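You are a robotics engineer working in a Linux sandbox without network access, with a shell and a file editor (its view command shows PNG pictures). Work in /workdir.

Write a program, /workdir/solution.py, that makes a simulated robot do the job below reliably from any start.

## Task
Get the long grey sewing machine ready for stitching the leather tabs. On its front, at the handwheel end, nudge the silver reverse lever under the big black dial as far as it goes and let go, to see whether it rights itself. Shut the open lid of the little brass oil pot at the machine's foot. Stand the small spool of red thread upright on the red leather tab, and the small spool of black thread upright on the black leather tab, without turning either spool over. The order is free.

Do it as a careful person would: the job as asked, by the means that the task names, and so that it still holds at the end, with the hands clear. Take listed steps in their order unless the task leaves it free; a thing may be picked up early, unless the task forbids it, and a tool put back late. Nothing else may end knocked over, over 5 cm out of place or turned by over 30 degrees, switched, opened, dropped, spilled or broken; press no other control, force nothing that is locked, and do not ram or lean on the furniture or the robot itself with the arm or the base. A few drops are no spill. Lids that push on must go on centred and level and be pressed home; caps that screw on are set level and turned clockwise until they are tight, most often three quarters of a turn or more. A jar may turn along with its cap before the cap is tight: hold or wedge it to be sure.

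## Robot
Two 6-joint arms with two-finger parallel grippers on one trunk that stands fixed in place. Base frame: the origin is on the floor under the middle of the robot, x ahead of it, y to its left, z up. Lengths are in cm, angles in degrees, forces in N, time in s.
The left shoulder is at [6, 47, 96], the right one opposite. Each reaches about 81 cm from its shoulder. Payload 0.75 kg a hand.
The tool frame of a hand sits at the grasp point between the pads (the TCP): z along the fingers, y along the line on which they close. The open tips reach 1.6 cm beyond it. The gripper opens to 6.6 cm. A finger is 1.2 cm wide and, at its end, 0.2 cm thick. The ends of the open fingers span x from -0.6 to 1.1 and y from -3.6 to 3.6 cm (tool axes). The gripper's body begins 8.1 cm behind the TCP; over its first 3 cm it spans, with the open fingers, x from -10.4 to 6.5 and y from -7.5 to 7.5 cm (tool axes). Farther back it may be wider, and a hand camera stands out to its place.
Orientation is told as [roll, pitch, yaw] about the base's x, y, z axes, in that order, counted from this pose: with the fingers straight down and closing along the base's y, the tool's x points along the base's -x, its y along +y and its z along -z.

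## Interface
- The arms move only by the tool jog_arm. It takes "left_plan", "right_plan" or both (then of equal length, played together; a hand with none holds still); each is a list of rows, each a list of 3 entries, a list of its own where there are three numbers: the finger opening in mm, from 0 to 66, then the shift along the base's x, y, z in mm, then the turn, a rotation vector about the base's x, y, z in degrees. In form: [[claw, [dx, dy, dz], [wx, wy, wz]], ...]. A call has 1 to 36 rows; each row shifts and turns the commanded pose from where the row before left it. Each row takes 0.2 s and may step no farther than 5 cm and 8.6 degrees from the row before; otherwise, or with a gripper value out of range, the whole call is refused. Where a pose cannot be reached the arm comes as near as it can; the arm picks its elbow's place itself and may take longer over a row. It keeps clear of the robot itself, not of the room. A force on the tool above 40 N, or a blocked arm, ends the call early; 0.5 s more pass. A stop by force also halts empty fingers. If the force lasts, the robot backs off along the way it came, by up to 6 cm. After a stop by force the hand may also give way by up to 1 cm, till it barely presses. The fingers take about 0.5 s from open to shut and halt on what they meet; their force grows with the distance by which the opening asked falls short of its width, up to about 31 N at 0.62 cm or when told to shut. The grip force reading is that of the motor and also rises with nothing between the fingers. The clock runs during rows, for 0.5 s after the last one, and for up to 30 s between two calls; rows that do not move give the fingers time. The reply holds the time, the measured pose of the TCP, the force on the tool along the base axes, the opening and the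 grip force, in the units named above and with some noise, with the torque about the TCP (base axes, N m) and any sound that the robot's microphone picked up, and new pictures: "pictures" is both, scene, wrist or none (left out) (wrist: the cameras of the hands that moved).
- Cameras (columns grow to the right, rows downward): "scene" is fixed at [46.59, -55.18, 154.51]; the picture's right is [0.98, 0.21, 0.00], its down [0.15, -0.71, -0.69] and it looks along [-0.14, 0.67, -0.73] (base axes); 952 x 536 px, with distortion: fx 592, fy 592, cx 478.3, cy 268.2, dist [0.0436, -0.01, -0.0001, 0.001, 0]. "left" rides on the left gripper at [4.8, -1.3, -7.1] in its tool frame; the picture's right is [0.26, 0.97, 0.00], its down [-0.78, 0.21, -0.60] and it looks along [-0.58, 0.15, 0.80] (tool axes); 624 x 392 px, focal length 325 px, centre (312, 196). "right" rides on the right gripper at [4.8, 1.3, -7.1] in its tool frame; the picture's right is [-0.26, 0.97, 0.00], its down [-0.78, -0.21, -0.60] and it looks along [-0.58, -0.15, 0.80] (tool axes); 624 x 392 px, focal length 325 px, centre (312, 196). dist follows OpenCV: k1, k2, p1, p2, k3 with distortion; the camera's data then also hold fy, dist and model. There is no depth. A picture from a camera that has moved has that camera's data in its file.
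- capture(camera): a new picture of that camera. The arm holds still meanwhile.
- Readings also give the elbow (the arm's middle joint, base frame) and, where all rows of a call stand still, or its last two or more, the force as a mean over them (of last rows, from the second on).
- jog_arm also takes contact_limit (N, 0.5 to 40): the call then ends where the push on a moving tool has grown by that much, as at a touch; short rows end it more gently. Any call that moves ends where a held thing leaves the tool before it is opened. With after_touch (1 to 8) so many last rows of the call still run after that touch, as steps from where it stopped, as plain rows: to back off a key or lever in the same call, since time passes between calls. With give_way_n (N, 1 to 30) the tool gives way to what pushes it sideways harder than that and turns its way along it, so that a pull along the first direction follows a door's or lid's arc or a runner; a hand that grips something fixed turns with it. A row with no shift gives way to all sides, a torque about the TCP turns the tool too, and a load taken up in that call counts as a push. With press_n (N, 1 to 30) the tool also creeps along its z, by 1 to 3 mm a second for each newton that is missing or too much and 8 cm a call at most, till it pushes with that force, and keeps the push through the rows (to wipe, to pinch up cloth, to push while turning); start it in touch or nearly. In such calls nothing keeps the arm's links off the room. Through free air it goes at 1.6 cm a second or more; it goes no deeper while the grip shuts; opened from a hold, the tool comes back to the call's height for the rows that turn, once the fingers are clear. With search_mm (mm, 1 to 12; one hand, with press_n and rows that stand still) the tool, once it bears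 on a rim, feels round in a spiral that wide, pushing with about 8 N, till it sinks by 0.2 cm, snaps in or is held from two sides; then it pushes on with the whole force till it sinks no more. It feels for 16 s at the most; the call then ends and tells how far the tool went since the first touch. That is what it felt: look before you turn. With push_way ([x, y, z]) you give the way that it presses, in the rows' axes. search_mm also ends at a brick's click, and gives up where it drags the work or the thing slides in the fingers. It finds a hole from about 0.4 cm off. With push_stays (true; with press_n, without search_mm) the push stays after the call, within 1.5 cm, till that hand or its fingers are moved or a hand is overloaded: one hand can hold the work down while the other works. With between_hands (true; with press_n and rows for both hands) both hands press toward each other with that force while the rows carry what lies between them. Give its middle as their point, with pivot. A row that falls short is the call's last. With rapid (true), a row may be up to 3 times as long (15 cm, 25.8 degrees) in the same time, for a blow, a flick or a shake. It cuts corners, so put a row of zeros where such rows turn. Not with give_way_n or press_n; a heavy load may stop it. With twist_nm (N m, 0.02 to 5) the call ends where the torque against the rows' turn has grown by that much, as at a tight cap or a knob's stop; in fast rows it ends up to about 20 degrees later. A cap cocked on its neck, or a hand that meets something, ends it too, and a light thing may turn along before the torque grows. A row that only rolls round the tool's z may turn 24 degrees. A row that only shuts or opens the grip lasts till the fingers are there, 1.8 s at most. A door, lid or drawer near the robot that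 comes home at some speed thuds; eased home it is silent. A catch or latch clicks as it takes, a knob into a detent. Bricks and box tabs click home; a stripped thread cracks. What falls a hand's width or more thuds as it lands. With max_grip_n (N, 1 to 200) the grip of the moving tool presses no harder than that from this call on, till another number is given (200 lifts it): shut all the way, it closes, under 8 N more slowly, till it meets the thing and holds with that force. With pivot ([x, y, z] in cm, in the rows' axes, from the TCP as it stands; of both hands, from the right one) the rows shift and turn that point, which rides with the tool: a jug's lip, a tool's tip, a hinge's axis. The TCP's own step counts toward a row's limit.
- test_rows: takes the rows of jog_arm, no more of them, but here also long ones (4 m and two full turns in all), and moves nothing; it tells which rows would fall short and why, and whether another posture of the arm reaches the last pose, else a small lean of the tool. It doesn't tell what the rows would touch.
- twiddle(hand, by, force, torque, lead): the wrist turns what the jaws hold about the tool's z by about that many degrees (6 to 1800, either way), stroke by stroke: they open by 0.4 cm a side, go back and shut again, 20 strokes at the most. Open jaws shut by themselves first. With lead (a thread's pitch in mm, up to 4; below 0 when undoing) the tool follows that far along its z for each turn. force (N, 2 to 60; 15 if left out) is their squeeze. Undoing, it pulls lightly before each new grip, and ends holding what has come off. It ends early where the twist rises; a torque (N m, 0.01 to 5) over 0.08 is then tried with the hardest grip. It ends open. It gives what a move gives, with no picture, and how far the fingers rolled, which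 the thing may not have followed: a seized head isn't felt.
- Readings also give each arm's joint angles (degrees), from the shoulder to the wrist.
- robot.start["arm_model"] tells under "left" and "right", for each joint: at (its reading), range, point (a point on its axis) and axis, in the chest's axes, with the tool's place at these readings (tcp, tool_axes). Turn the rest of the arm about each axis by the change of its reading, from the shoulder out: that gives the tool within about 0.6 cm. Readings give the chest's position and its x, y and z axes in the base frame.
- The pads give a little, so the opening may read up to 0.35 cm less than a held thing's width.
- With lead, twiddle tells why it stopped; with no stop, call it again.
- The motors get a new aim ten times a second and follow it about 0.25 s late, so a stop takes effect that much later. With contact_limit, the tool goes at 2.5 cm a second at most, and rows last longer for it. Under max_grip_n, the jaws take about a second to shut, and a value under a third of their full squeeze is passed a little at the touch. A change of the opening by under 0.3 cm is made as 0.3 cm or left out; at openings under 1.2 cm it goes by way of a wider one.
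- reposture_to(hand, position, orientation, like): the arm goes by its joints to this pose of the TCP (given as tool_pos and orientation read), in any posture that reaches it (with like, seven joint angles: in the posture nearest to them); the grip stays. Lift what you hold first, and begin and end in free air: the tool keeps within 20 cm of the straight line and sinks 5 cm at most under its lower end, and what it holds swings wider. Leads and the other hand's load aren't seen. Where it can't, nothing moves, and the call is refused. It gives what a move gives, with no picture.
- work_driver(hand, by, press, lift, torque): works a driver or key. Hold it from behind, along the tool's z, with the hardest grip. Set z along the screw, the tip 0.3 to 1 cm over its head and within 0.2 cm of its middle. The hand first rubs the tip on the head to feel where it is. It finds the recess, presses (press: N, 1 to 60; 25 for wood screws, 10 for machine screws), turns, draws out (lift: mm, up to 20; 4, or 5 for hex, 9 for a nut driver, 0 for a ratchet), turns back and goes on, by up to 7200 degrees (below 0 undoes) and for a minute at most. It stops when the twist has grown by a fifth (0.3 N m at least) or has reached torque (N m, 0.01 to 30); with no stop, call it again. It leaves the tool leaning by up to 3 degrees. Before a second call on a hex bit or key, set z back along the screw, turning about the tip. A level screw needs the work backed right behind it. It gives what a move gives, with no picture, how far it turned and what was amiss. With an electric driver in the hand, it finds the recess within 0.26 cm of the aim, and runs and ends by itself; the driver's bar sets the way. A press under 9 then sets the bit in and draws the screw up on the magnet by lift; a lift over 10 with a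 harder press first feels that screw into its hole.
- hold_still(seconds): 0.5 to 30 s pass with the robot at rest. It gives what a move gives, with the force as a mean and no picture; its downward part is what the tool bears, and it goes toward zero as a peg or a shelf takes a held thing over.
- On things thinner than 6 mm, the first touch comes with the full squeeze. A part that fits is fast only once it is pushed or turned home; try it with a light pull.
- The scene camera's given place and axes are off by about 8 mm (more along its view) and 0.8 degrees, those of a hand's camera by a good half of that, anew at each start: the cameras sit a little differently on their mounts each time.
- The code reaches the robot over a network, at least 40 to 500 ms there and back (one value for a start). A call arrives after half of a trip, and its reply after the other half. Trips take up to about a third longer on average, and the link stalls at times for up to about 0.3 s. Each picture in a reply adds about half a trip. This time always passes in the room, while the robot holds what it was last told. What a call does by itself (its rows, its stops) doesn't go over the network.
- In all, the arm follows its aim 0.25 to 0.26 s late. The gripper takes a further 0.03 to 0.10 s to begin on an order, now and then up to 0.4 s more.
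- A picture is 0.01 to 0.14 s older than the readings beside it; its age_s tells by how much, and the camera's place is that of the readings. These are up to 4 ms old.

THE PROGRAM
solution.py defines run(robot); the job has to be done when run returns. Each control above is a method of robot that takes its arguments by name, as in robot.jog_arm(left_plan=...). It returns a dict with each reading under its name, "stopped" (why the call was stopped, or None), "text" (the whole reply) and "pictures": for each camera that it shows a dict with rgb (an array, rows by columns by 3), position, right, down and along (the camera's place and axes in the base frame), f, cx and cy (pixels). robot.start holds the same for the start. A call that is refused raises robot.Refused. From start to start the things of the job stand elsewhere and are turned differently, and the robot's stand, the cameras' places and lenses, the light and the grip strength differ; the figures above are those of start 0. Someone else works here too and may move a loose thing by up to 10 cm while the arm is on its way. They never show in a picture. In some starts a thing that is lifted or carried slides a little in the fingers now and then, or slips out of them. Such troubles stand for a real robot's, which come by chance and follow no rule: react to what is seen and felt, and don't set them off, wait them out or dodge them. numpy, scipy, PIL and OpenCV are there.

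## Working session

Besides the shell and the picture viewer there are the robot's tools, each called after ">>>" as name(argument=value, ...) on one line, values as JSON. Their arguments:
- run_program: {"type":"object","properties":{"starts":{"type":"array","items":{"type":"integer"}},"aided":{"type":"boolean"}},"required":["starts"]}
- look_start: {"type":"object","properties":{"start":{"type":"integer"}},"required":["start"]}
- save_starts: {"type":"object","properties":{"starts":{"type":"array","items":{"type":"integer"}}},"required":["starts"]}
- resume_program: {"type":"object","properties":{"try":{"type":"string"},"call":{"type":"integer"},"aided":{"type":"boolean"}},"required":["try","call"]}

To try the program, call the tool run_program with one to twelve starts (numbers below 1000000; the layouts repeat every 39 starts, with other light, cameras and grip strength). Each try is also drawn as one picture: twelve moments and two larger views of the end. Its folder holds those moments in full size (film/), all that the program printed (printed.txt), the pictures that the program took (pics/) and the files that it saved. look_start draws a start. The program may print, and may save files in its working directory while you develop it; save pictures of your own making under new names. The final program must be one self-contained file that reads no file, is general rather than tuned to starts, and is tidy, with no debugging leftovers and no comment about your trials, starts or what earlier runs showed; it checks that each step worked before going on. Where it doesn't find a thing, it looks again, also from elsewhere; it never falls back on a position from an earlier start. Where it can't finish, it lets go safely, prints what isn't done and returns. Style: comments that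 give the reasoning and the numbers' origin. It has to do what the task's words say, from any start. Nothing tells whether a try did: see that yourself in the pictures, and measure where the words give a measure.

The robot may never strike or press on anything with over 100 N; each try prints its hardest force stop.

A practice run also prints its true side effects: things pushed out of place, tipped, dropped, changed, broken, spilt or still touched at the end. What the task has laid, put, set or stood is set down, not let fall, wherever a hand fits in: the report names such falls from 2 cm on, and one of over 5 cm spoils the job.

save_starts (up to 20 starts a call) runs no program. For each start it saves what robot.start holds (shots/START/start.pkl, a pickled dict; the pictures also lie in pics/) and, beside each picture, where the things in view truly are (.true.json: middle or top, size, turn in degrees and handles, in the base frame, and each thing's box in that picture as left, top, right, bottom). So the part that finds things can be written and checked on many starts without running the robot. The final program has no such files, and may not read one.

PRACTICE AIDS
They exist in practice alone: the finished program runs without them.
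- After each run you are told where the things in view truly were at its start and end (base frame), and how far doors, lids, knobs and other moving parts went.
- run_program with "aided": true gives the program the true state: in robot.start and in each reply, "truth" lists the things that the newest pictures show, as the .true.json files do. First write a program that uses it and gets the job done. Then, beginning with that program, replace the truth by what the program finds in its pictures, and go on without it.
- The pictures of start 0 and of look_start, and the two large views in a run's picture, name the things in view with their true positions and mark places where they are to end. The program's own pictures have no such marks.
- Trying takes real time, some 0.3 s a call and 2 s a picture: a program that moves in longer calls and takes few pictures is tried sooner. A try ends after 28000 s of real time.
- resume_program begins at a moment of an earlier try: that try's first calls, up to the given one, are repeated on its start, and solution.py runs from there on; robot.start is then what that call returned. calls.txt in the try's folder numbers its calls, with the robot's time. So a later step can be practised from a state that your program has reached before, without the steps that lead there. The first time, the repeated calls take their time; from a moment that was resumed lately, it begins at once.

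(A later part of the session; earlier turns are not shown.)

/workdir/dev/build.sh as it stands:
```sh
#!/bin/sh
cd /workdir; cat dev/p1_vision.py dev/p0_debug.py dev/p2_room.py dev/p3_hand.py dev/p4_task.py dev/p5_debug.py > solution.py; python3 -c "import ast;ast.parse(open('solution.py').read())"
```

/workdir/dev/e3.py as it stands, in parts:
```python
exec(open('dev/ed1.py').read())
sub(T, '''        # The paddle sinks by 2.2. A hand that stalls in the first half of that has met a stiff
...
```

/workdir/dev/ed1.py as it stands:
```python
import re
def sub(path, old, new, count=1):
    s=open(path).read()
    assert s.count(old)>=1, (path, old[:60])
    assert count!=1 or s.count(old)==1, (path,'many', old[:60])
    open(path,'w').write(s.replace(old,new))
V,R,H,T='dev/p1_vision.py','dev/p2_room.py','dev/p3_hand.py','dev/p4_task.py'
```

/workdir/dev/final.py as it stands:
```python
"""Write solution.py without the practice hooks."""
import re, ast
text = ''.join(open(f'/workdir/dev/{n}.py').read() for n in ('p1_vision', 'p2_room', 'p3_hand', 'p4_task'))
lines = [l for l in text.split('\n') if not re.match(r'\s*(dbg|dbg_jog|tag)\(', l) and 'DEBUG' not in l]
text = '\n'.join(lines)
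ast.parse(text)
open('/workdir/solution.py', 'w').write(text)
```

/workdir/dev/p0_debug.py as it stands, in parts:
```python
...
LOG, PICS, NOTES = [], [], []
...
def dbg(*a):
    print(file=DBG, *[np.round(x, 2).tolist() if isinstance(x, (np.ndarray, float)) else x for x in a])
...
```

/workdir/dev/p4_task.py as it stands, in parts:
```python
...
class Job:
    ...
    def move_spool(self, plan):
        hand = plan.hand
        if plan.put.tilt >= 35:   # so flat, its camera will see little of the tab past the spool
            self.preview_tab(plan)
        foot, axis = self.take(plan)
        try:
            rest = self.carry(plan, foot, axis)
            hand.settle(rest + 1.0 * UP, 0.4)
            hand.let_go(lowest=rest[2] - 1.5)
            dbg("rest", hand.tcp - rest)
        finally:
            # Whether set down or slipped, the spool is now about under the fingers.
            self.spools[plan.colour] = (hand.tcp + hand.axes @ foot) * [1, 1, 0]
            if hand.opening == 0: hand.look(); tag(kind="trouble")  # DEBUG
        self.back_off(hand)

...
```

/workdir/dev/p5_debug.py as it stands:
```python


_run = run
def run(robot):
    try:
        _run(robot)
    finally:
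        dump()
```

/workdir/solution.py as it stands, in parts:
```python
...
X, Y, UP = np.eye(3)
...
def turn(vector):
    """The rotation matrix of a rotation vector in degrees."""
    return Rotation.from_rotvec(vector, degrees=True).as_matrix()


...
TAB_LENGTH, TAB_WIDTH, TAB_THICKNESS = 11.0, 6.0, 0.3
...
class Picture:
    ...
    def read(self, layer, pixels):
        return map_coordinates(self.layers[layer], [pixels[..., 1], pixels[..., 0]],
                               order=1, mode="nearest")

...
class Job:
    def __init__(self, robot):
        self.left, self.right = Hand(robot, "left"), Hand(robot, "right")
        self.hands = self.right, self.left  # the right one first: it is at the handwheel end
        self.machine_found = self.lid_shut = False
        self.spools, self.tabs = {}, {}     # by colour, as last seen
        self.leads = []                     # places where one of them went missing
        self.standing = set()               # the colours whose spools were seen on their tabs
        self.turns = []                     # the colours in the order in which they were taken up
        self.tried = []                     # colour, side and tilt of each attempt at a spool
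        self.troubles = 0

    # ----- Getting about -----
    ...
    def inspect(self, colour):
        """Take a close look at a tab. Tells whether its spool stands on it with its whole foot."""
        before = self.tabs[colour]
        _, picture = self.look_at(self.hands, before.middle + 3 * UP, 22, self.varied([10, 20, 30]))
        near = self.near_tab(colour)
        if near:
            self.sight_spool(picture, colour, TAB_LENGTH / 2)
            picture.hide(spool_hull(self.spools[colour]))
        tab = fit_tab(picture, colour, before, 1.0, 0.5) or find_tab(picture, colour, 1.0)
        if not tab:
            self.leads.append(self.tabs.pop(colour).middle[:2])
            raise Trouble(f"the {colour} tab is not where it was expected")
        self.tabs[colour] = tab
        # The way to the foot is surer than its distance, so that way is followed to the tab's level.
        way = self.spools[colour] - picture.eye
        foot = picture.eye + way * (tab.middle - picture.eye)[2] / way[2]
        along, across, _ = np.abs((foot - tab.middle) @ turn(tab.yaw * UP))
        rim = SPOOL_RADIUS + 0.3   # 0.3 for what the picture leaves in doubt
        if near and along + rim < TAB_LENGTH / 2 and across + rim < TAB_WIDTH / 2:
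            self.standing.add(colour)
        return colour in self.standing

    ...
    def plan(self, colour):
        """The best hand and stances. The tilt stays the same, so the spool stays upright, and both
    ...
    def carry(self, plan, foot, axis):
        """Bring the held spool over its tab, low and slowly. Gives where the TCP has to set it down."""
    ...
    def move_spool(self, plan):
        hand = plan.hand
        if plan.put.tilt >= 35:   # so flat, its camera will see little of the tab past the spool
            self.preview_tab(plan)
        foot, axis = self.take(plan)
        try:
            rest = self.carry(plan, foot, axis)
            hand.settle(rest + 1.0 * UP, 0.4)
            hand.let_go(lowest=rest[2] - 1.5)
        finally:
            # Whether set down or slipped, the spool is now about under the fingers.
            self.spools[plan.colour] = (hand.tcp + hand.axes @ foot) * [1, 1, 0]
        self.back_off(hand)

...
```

```bash
cd /workdir && python3 - <<'EOF'
exec(open('dev/ed1.py').read())
sub(T, '''        self.tried = []                     # colour, side and tilt of each attempt at a spool
''', '''        self.tried = []                     # colour, side and tilt of each attempt at a spool
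        self.set_down = []                  # the colour of each spool that was set down
''')
sub(T, '''        """Take a close look at a tab. Tells whether its spool stands on it with its whole foot."""
''', '''        """Take a close look at a tab. Tells whether its spool stands well on it."""
''')
sub(T, '''        if near and along + rim < TAB_LENGTH / 2 and across + rim < TAB_WIDTH / 2:
            self.standing.add(colour)
''', '''        whole_foot = near and along + rim < TAB_LENGTH / 2 and across + rim < TAB_WIDTH / 2
        # A third of the way from the middle to the edge is worth one correction, but no more.
        if whole_foot and (np.hypot(along, across) < 1.0 or self.set_down.count(colour) > 1):
            self.standing.add(colour)
''')
sub(T, '''            dbg("rest", hand.tcp - rest)
''', '''            dbg("rest", hand.tcp - rest)
            self.set_down.append(plan.colour)
''')
EOF
sh dev/build.sh && python3 - <<'EOF'
s=open('/workdir/solution.py').read()
old="            rest = self.carry(plan, foot, axis)\n"
assert old in s
s=s.replace(old, old+"            if not self.set_down.count(plan.colour): rest = rest + turn(np.random.RandomState(len(LOG)).uniform(0, 360) * UP) @ X * 1.7\n")
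open('/workdir/solution.py','w').write(s)
EOF
```

```text
(no output)
```

>>> run_program(starts=[399,391,37,20,395], aided=true)

```text
start 399: the program ran to its end; ended at 269 s after 195 calls; force stops 0; side effects: none; picture: runs/019_start399/film.png
truly, at the start (base frame, cm): reverse lever middle [52.8, 7.5, 87.1], turned to -0.0 degrees (shut 0.0, open 22.0); oil reservoir lid middle [53.3, 0.1, 91.2], turned to 110.0 degrees (shut 0.0, open 110.0); thread spool middle [52.7, -11.9, 84.1], turned 114.0 degrees; leather tab middle [33.4, -17.0, 82.1], turned -173.0 degrees; thread spool middle [50.5, -16.9, 84.1], turned -20.0 degrees; leather tab middle [32.0, -3.0, 82.3], turned -180.0 degrees; stitch length dial middle [54.8, 7.5, 92.5], turned to 60.0 degrees (shut 0.0, open 120.0); handwheel middle [61.2, -11.2, 98.4], turned to 0.0 degrees (shut 0.0, open 360.0); winder tension knob middle [64.6, 13.4, 107.7], turned to 90.0 degrees (shut 0.0, open 180.0); wound bobbin middle [62.2, 22.9, 105.0], turned 90.0 degrees; thin cord middle [54.1, 14.8, 83.0]; thin cord middle [54.2, 13.7, 82.8]; thin cord middle [53.9, 15.4, 82.9]; thin cord middle [53.8, 15.1, 82.7]; thin cord middle [53.7, 16.1, 82.8]; thin cord middle [54.1, 14.2, 82.7]
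truly, at the end (base frame, cm): reverse lever middle [52.8, 7.5, 87.1], turned to -0.0 degrees (shut 0.0, open 22.0); oil reservoir lid middle [53.3, -3.5, 88.6], turned to -0.0 degrees (shut 0.0, open 110.0); thread spool middle [33.5, -16.8, 84.4], turned 116.0 degrees; leather tab middle [33.4, -17.0, 82.1], turned -173.0 degrees; thread spool middle [32.3, -2.7, 84.6], turned 5.0 degrees; leather tab middle [32.2, -3.1, 82.3], turned 179.0 degrees; wound bobbin middle [62.2, 22.9, 105.0], turned 90.0 degrees; bobbin winder latch middle [63.7, 25.0, 105.0], turned to 0.0 degrees (shut 0.0, open 46.0)
truly, parts that move: reverse lever turns from 0 (shut) to 22 (open) degrees: -0 at the start, -0 to 22 on the way, -0 at the end; oil reservoir lid turns from 0 (shut) to 110 (open) degrees: 110 at the start, -0 to 110 on the way, -0 at the end; stitch length dial turns from 0 (shut) to 120 (open) degrees: 60 at the start, 60 to 60 on the way, 60 at the end; handwheel turns from 0 (shut) to 360 (open) degrees: 0 at the start, 0 to 0 on the way, 0 at the end; winder tension knob turns from 0 (shut) to 180 (open) degrees: 90 at the start, 90 to 90 on the way, 90 at the end; bobbin winder latch turns from 0 (shut) to 46 (open) degrees: 0 at the start, 0 to 0 on the way, 0 at the end; machine power switch turns from -12 (shut) to 12 (open) degrees: -12 at the start, -12 to -12 on the way, -12 at the end; thread tension knob turns from 0 (shut) to 240 (open) degrees: 120 at the start, 120 to 120 on the way, 120 at the end
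The reverse lever went to its stop and was let go; it righted itself.
The oil pot is shut.
Both spools stand on their tabs.
The machine is ready.

start 391: the program ran to its end; ended at 263 s after 177 calls; force stops 0; side effects: none; picture: runs/019_start391/film.png
truly, at the start (base frame, cm): reverse lever middle [62.8, 17.5, 87.1], turned to -0.0 degrees (shut 0.0, open 22.0); oil reservoir lid middle [63.3, 10.1, 91.2], turned to 110.0 degrees (shut 0.0, open 110.0); thread spool middle [52.3, -7.0, 84.1], turned -5.0 degrees; leather tab middle [50.0, -20.1, 82.1], turned 20.0 degrees; thread spool middle [47.1, 6.2, 84.1], turned -166.0 degrees; leather tab middle [42.0, 7.0, 82.3], turned -180.0 degrees; loose elastic cord middle [54.6, 64.2, 82.2]; loose elastic cord middle [54.4, 59.5, 82.1]; thread tension knob middle [65.6, 73.6, 96.7], turned to 120.0 degrees (shut 0.0, open 240.0)
truly, at the end (base frame, cm): reverse lever middle [62.8, 17.5, 87.1], turned to -0.0 degrees (shut 0.0, open 22.0); oil reservoir lid middle [63.3, 6.5, 88.6], turned to -0.0 degrees (shut 0.0, open 110.0); thread spool middle [50.1, -20.1, 84.4], turned -16.0 degrees; leather tab middle [50.0, -20.1, 82.1], turned 20.0 degrees; thread spool middle [42.1, 7.2, 84.6], turned -158.0 degrees; leather tab middle [42.2, 7.2, 82.3], turned 179.0 degrees; loose elastic cord middle [54.4, 59.5, 82.1]; loose elastic cord middle [54.6, 64.2, 82.2]; wound bobbin middle [72.2, 32.9, 105.0], turned 90.0 degrees
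truly, parts that move: reverse lever turns from 0 (shut) to 22 (open) degrees: -0 at the start, -0 to 22 on the way, -0 at the end; oil reservoir lid turns from 0 (shut) to 110 (open) degrees: 110 at the start, -0 to 110 on the way, -0 at the end; thread tension knob turns from 0 (shut) to 240 (open) degrees: 120 at the start, 120 to 120 on the way, 120 at the end; stitch length dial turns from 0 (shut) to 120 (open) degrees: 60 at the start, 60 to 60 on the way, 60 at the end; handwheel turns from 0 (shut) to 360 (open) degrees: 0 at the start, 0 to 0 on the way, 0 at the end; machine power switch turns from -12 (shut) to 12 (open) degrees: -12 at the start, -12 to -12 on the way, -12 at the end
The reverse lever went to its stop and was let go; it righted itself.
The oil pot is shut.
Both spools stand on their tabs.
The machine is ready.

start 37: the program ran to its end; ended at 278 s after 176 calls; force stops 0; side effects: none; picture: runs/019_start37/film.png
truly, at the start (base frame, cm): reverse lever middle [57.8, 12.5, 87.1], turned to -0.0 degrees (shut 0.0, open 22.0); oil reservoir lid middle [58.3, 5.1, 91.2], turned to 110.0 degrees (shut 0.0, open 110.0); thread spool middle [48.7, -9.2, 84.1], turned -165.0 degrees; leather tab middle [38.7, -22.3, 82.1], turned 165.0 degrees; thread spool middle [50.1, 1.2, 84.1], turned -53.0 degrees; leather tab middle [37.0, 2.0, 82.3], turned -180.0 degrees; stitch length dial middle [59.8, 12.5, 92.5], turned to 60.0 degrees (shut 0.0, open 120.0); wound bobbin middle [67.2, 27.9, 105.0], turned 90.0 degrees; winder tension knob middle [69.6, 18.4, 107.7], turned to 90.0 degrees (shut 0.0, open 180.0); thin cord middle [58.7, 21.1, 82.8]; thin cord middle [59.1, 19.8, 83.0]; thin cord middle [58.7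, 21.5, 82.9]; thin cord middle [58.9, 20.4, 82.9]; thin cord middle [58.8, 20.1, 82.7]; thin cord middle [59.2, 18.7, 82.8]; thin cord middle [58.6, 20.6, 82.5]
truly, at the end (base frame, cm): reverse lever middle [57.8, 12.5, 87.1], turned to -0.0 degrees (shut 0.0, open 22.0); oil reservoir lid middle [58.3, 1.5, 88.6], turned to -0.0 degrees (shut 0.0, open 110.0); thread spool middle [38.7, -21.8, 84.4], turned 170.0 degrees; leather tab middle [38.7, -22.3, 82.1], turned 165.0 degrees; thread spool middle [36.8, 2.0, 84.6], turned -23.0 degrees; leather tab middle [37.0, 2.1, 82.3], turned -180.0 degrees; loose elastic cord middle [49.4, 54.5, 82.1]; loose elastic cord middle [49.6, 59.2, 82.2]; thread tension knob middle [60.6, 68.6, 96.7], turned to 120.0 degrees (shut 0.0, open 240.0); wound bobbin middle [67.2, 27.9, 105.0], turned 90.0 degrees; bobbin winder latch middle [68.7, 30.0, 105.0], turned to 0.0 degrees (shut 0.0, open 46.0)
truly, parts that move: reverse lever turns from 0 (shut) to 22 (open) degrees: -0 at the start, -0 to 22 on the way, -0 at the end; oil reservoir lid turns from 0 (shut) to 110 (open) degrees: 110 at the start, -0 to 110 on the way, -0 at the end; stitch length dial turns from 0 (shut) to 120 (open) degrees: 60 at the start, 60 to 60 on the way, 60 at the end; winder tension knob turns from 0 (shut) to 180 (open) degrees: 90 at the start, 90 to 90 on the way, 90 at the end; bobbin winder latch turns from 0 (shut) to 46 (open) degrees: 0 at the start, 0 to 0 on the way, 0 at the end; handwheel turns from 0 (shut) to 360 (open) degrees: 0 at the start, 0 to 0 on the way, 0 at the end; machine power switch turns from -12 (shut) to 12 (open) degrees: -12 at the start, -12 to -12 on the way, -12 at the end; thread tension knob turns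 from 0 (shut) to 240 (open) degrees: 120 at the start, 120 to 120 on the way, 120 at the end
The reverse lever went to its stop and was let go; it righted itself.
The oil pot is shut.
Both spools stand on their tabs.
The machine is ready.

start 20: the program ran to its end; ended at 252 s after 186 calls; force stops 0; side effects: none; picture: runs/019_start20/film.png
truly, at the start (base frame, cm): reverse lever middle [52.8, 7.5, 87.1], turned to -0.0 degrees (shut 0.0, open 22.0); oil reservoir lid middle [53.3, 0.1, 91.2], turned to 110.0 degrees (shut 0.0, open 110.0); thread spool middle [54.1, -18.0, 84.1], turned -113.0 degrees; leather tab middle [34.0, -19.9, 82.1], turned -68.0 degrees; thread spool middle [40.4, -27.8, 84.1], turned -171.0 degrees; leather tab middle [32.0, -3.0, 82.3], turned -180.0 degrees; thread take-up lever middle [56.4, 67.1, 100.9], turned to 0.0 degrees (shut 0.0, open 45.0); thread tension knob middle [55.6, 63.6, 96.7], turned to 120.0 degrees (shut 0.0, open 240.0); foot pressure screw middle [61.9, 70.2, 106.7], turned to 120.0 degrees (shut 0.0, open 240.0); loose elastic cord middle [44.6, 54.2, 82.2]; loose elastic cord middle [44.4, 49.5, 82.1]; presser foot middle [63.1, 71.6, 85.8], slid to 0.79 (shut 0.0, open 1.1); bobbin slide plate middle [60.4, 75.0, 82.1], slid to 0.0 (shut 0.0, open 5.0); handwheel middle [61.2, -11.2, 98.4], turned to 0.0 degrees (shut 0.0, open 360.0); stitch length dial middle [54.8, 7.5, 92.5], turned to 60.0 degrees (shut 0.0, open 120.0); elastic cord middle [64.7, 44.6, 83.1]
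truly, at the end (base frame, cm): reverse lever middle [52.8, 7.5, 87.1], turned to -0.0 degrees (shut 0.0, open 22.0); oil reservoir lid middle [53.3, -3.5, 88.6], turned to -0.0 degrees (shut 0.0, open 110.0); thread spool middle [34.3, -19.6, 84.4], turned -100.0 degrees; leather tab middle [34.0, -19.9, 82.1], turned -68.0 degrees; thread spool middle [32.1, -2.6, 84.6], turned -144.0 degrees; leather tab middle [32.1, -2.8, 82.3], turned 180.0 degrees; loose elastic cord middle [44.4, 49.5, 82.1]; thread tension knob middle [55.6, 63.6, 96.7], turned to 120.0 degrees (shut 0.0, open 240.0); loose elastic cord middle [44.6, 54.2, 82.2]; foot pressure screw middle [61.9, 70.2, 106.7], turned to 120.0 degrees (shut 0.0, open 240.0); wound bobbin middle [62.2, 22.9, 105.0], turned 90.0 degrees; bobbin winder latch middle [63.7, 25.0, 105.0], turned to 0.0 degrees (shut 0.0, open 46.0)
truly, parts that move: reverse lever turns from 0 (shut) to 22 (open) degrees: -0 at the start, -0 to 22 on the way, -0 at the end; oil reservoir lid turns from 0 (shut) to 110 (open) degrees: 110 at the start, -0 to 110 on the way, -0 at the end; thread take-up lever turns from 0 (shut) to 45 (open) degrees: 0 at the start, 0 to 0 on the way, 0 at the end; thread tension knob turns from 0 (shut) to 240 (open) degrees: 120 at the start, 120 to 120 on the way, 120 at the end; foot pressure screw turns from 0 (shut) to 240 (open) degrees: 120 at the start, 120 to 120 on the way, 120 at the end; presser foot slides from 0 (shut) to 11 (open) mm: 7.9 at the start, 7.9 to 7.9 on the way, 7.9 at the end; bobbin slide plate slides from 0 (shut) to 50 (open) mm: 0 at the start, 0 to 0 on the way, 0 at the end; handwheel turns from 0 (shut) to 360 (open) degrees: 0 at the start, 0 to 0 on the way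, 0 at the end
The reverse lever went to its stop and was let go; it righted itself.
The oil pot is shut.
Both spools stand on their tabs.
The machine is ready.

start 395: the program ran to its end; ended at 250 s after 184 calls; force stops 0; side effects: none; picture: runs/019_start395/film.png
truly, at the start (base frame, cm): reverse lever middle [52.8, 22.5, 87.1], turned to -0.0 degrees (shut 0.0, open 22.0); oil reservoir lid middle [53.3, 15.1, 91.2], turned to 110.0 degrees (shut 0.0, open 110.0); thread spool middle [59.1, -3.3, 84.1], turned -86.0 degrees; leather tab middle [34.8, -16.1, 82.1], turned 75.0 degrees; thread spool middle [43.9, 7.0, 84.1], turned 148.0 degrees; leather tab middle [32.0, 12.0, 82.3], turned -180.0 degrees; stitch length dial middle [54.8, 22.5, 92.5], turned to 60.0 degrees (shut 0.0, open 120.0); handwheel middle [61.2, 3.8, 98.4], turned to 0.0 degrees (shut 0.0, open 360.0); winder tension knob middle [64.6, 28.4, 107.7], turned to 90.0 degrees (shut 0.0, open 180.0); thin cord middle [54.2, 28.7, 82.8]; thin cord middle [54.3, 28.8, 82.7]; thin cord middle [54.1, 29.8, 83.0]; thin cord middle [54.1, 29.2, 82.7]; thin cord middle [54.6, 27.7, 82.5]; thin cord middle [54.4, 27.9, 82.3]; thin cord middle [54.3, 28.6, 82.5]
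truly, at the end (base frame, cm): reverse lever middle [52.8, 22.5, 87.1], turned to -0.0 degrees (shut 0.0, open 22.0); oil reservoir lid middle [53.3, 11.5, 88.6], turned to -0.0 degrees (shut 0.0, open 110.0); thread spool middle [35.1, -16.1, 84.4], turned -58.0 degrees; leather tab middle [34.8, -16.1, 82.1], turned 74.0 degrees; thread spool middle [31.3, 10.9, 84.6], turned 159.0 degrees; leather tab middle [31.8, 11.4, 82.3], turned 179.0 degrees; wound bobbin middle [62.2, 37.9, 105.0], turned 90.0 degrees; bobbin winder latch middle [63.7, 40.0, 105.0], turned to 0.0 degrees (shut 0.0, open 46.0); loose elastic cord middle [44.4, 64.5, 82.1]; winder tension knob middle [64.6, 28.4, 107.7], turned to 90.0 degrees (shut 0.0, open 180.0); thin cord middle [53.2, 34.4, 82.7]; thin cord middle [53.4, 34.1, 82.7]; thin cord middle [53.3, 34.4, 82.4]; thin cord middle [53.3, 34.1, 82.4]; loose elastic cord middle [44.6, 69.2, 82.2]; stitch length dial middle [54.8, 22.5, 92.5], turned to 60.0 degrees (shut 0.0, open 120.0)
truly, parts that move: reverse lever turns from 0 (shut) to 22 (open) degrees: -0 at the start, -0 to 22 on the way, -0 at the end; oil reservoir lid turns from 0 (shut) to 110 (open) degrees: 110 at the start, -0 to 110 on the way, -0 at the end; stitch length dial turns from 0 (shut) to 120 (open) degrees: 60 at the start, 60 to 60 on the way, 60 at the end; handwheel turns from 0 (shut) to 360 (open) degrees: 0 at the start, 0 to 0 on the way, 0 at the end; winder tension knob turns from 0 (shut) to 180 (open) degrees: 90 at the start, 90 to 90 on the way, 90 at the end; machine power switch turns from -12 (shut) to 12 (open) degrees: -12 at the start, -12 to -12 on the way, -12 at the end; bobbin winder latch turns from 0 (shut) to 46 (open)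 degrees: 0 at the start, 0 to 0 on the way, 0 at the end
The reverse lever went to its stop and was let go; it righted itself.
The oil pot is shut.
Both spools stand on their tabs.
The machine is ready.
```

```bash
cd /workdir && python3 dev/final.py && cp solution.py dev/final_v3.py && awk 'length>105{print FNR": "length}' solution.py; grep -n -i -E "dbg|debug|truth|open\(|pickle|RandomState|LOG" solution.py; diff dev/final_v2.py solution.py
```

```text
142:        red, green, blue = np.moveaxis(np.log(rgb + 0.06), 2, 0)   # 0.06 damps grain in the dark
853a854
>         self.set_down = []                  # the colour of each spool that was set down
1099c1100
<         """Take a close look at a tab. Tells whether its spool stands on it with its whole foot."""
---
>         """Take a close look at a tab. Tells whether its spool stands well on it."""
1116c1117,1119
<         if near and along + rim < TAB_LENGTH / 2 and across + rim < TAB_WIDTH / 2:
---
>         whole_foot = near and along + rim < TAB_LENGTH / 2 and across + rim < TAB_WIDTH / 2
>         # A third of the way from the middle to the edge is worth one correction, but no more.
>         if whole_foot and (np.hypot(along, across) < 1.0 or self.set_down.count(colour) > 1):
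1217a1221
>             self.set_down.append(plan.colour)
```

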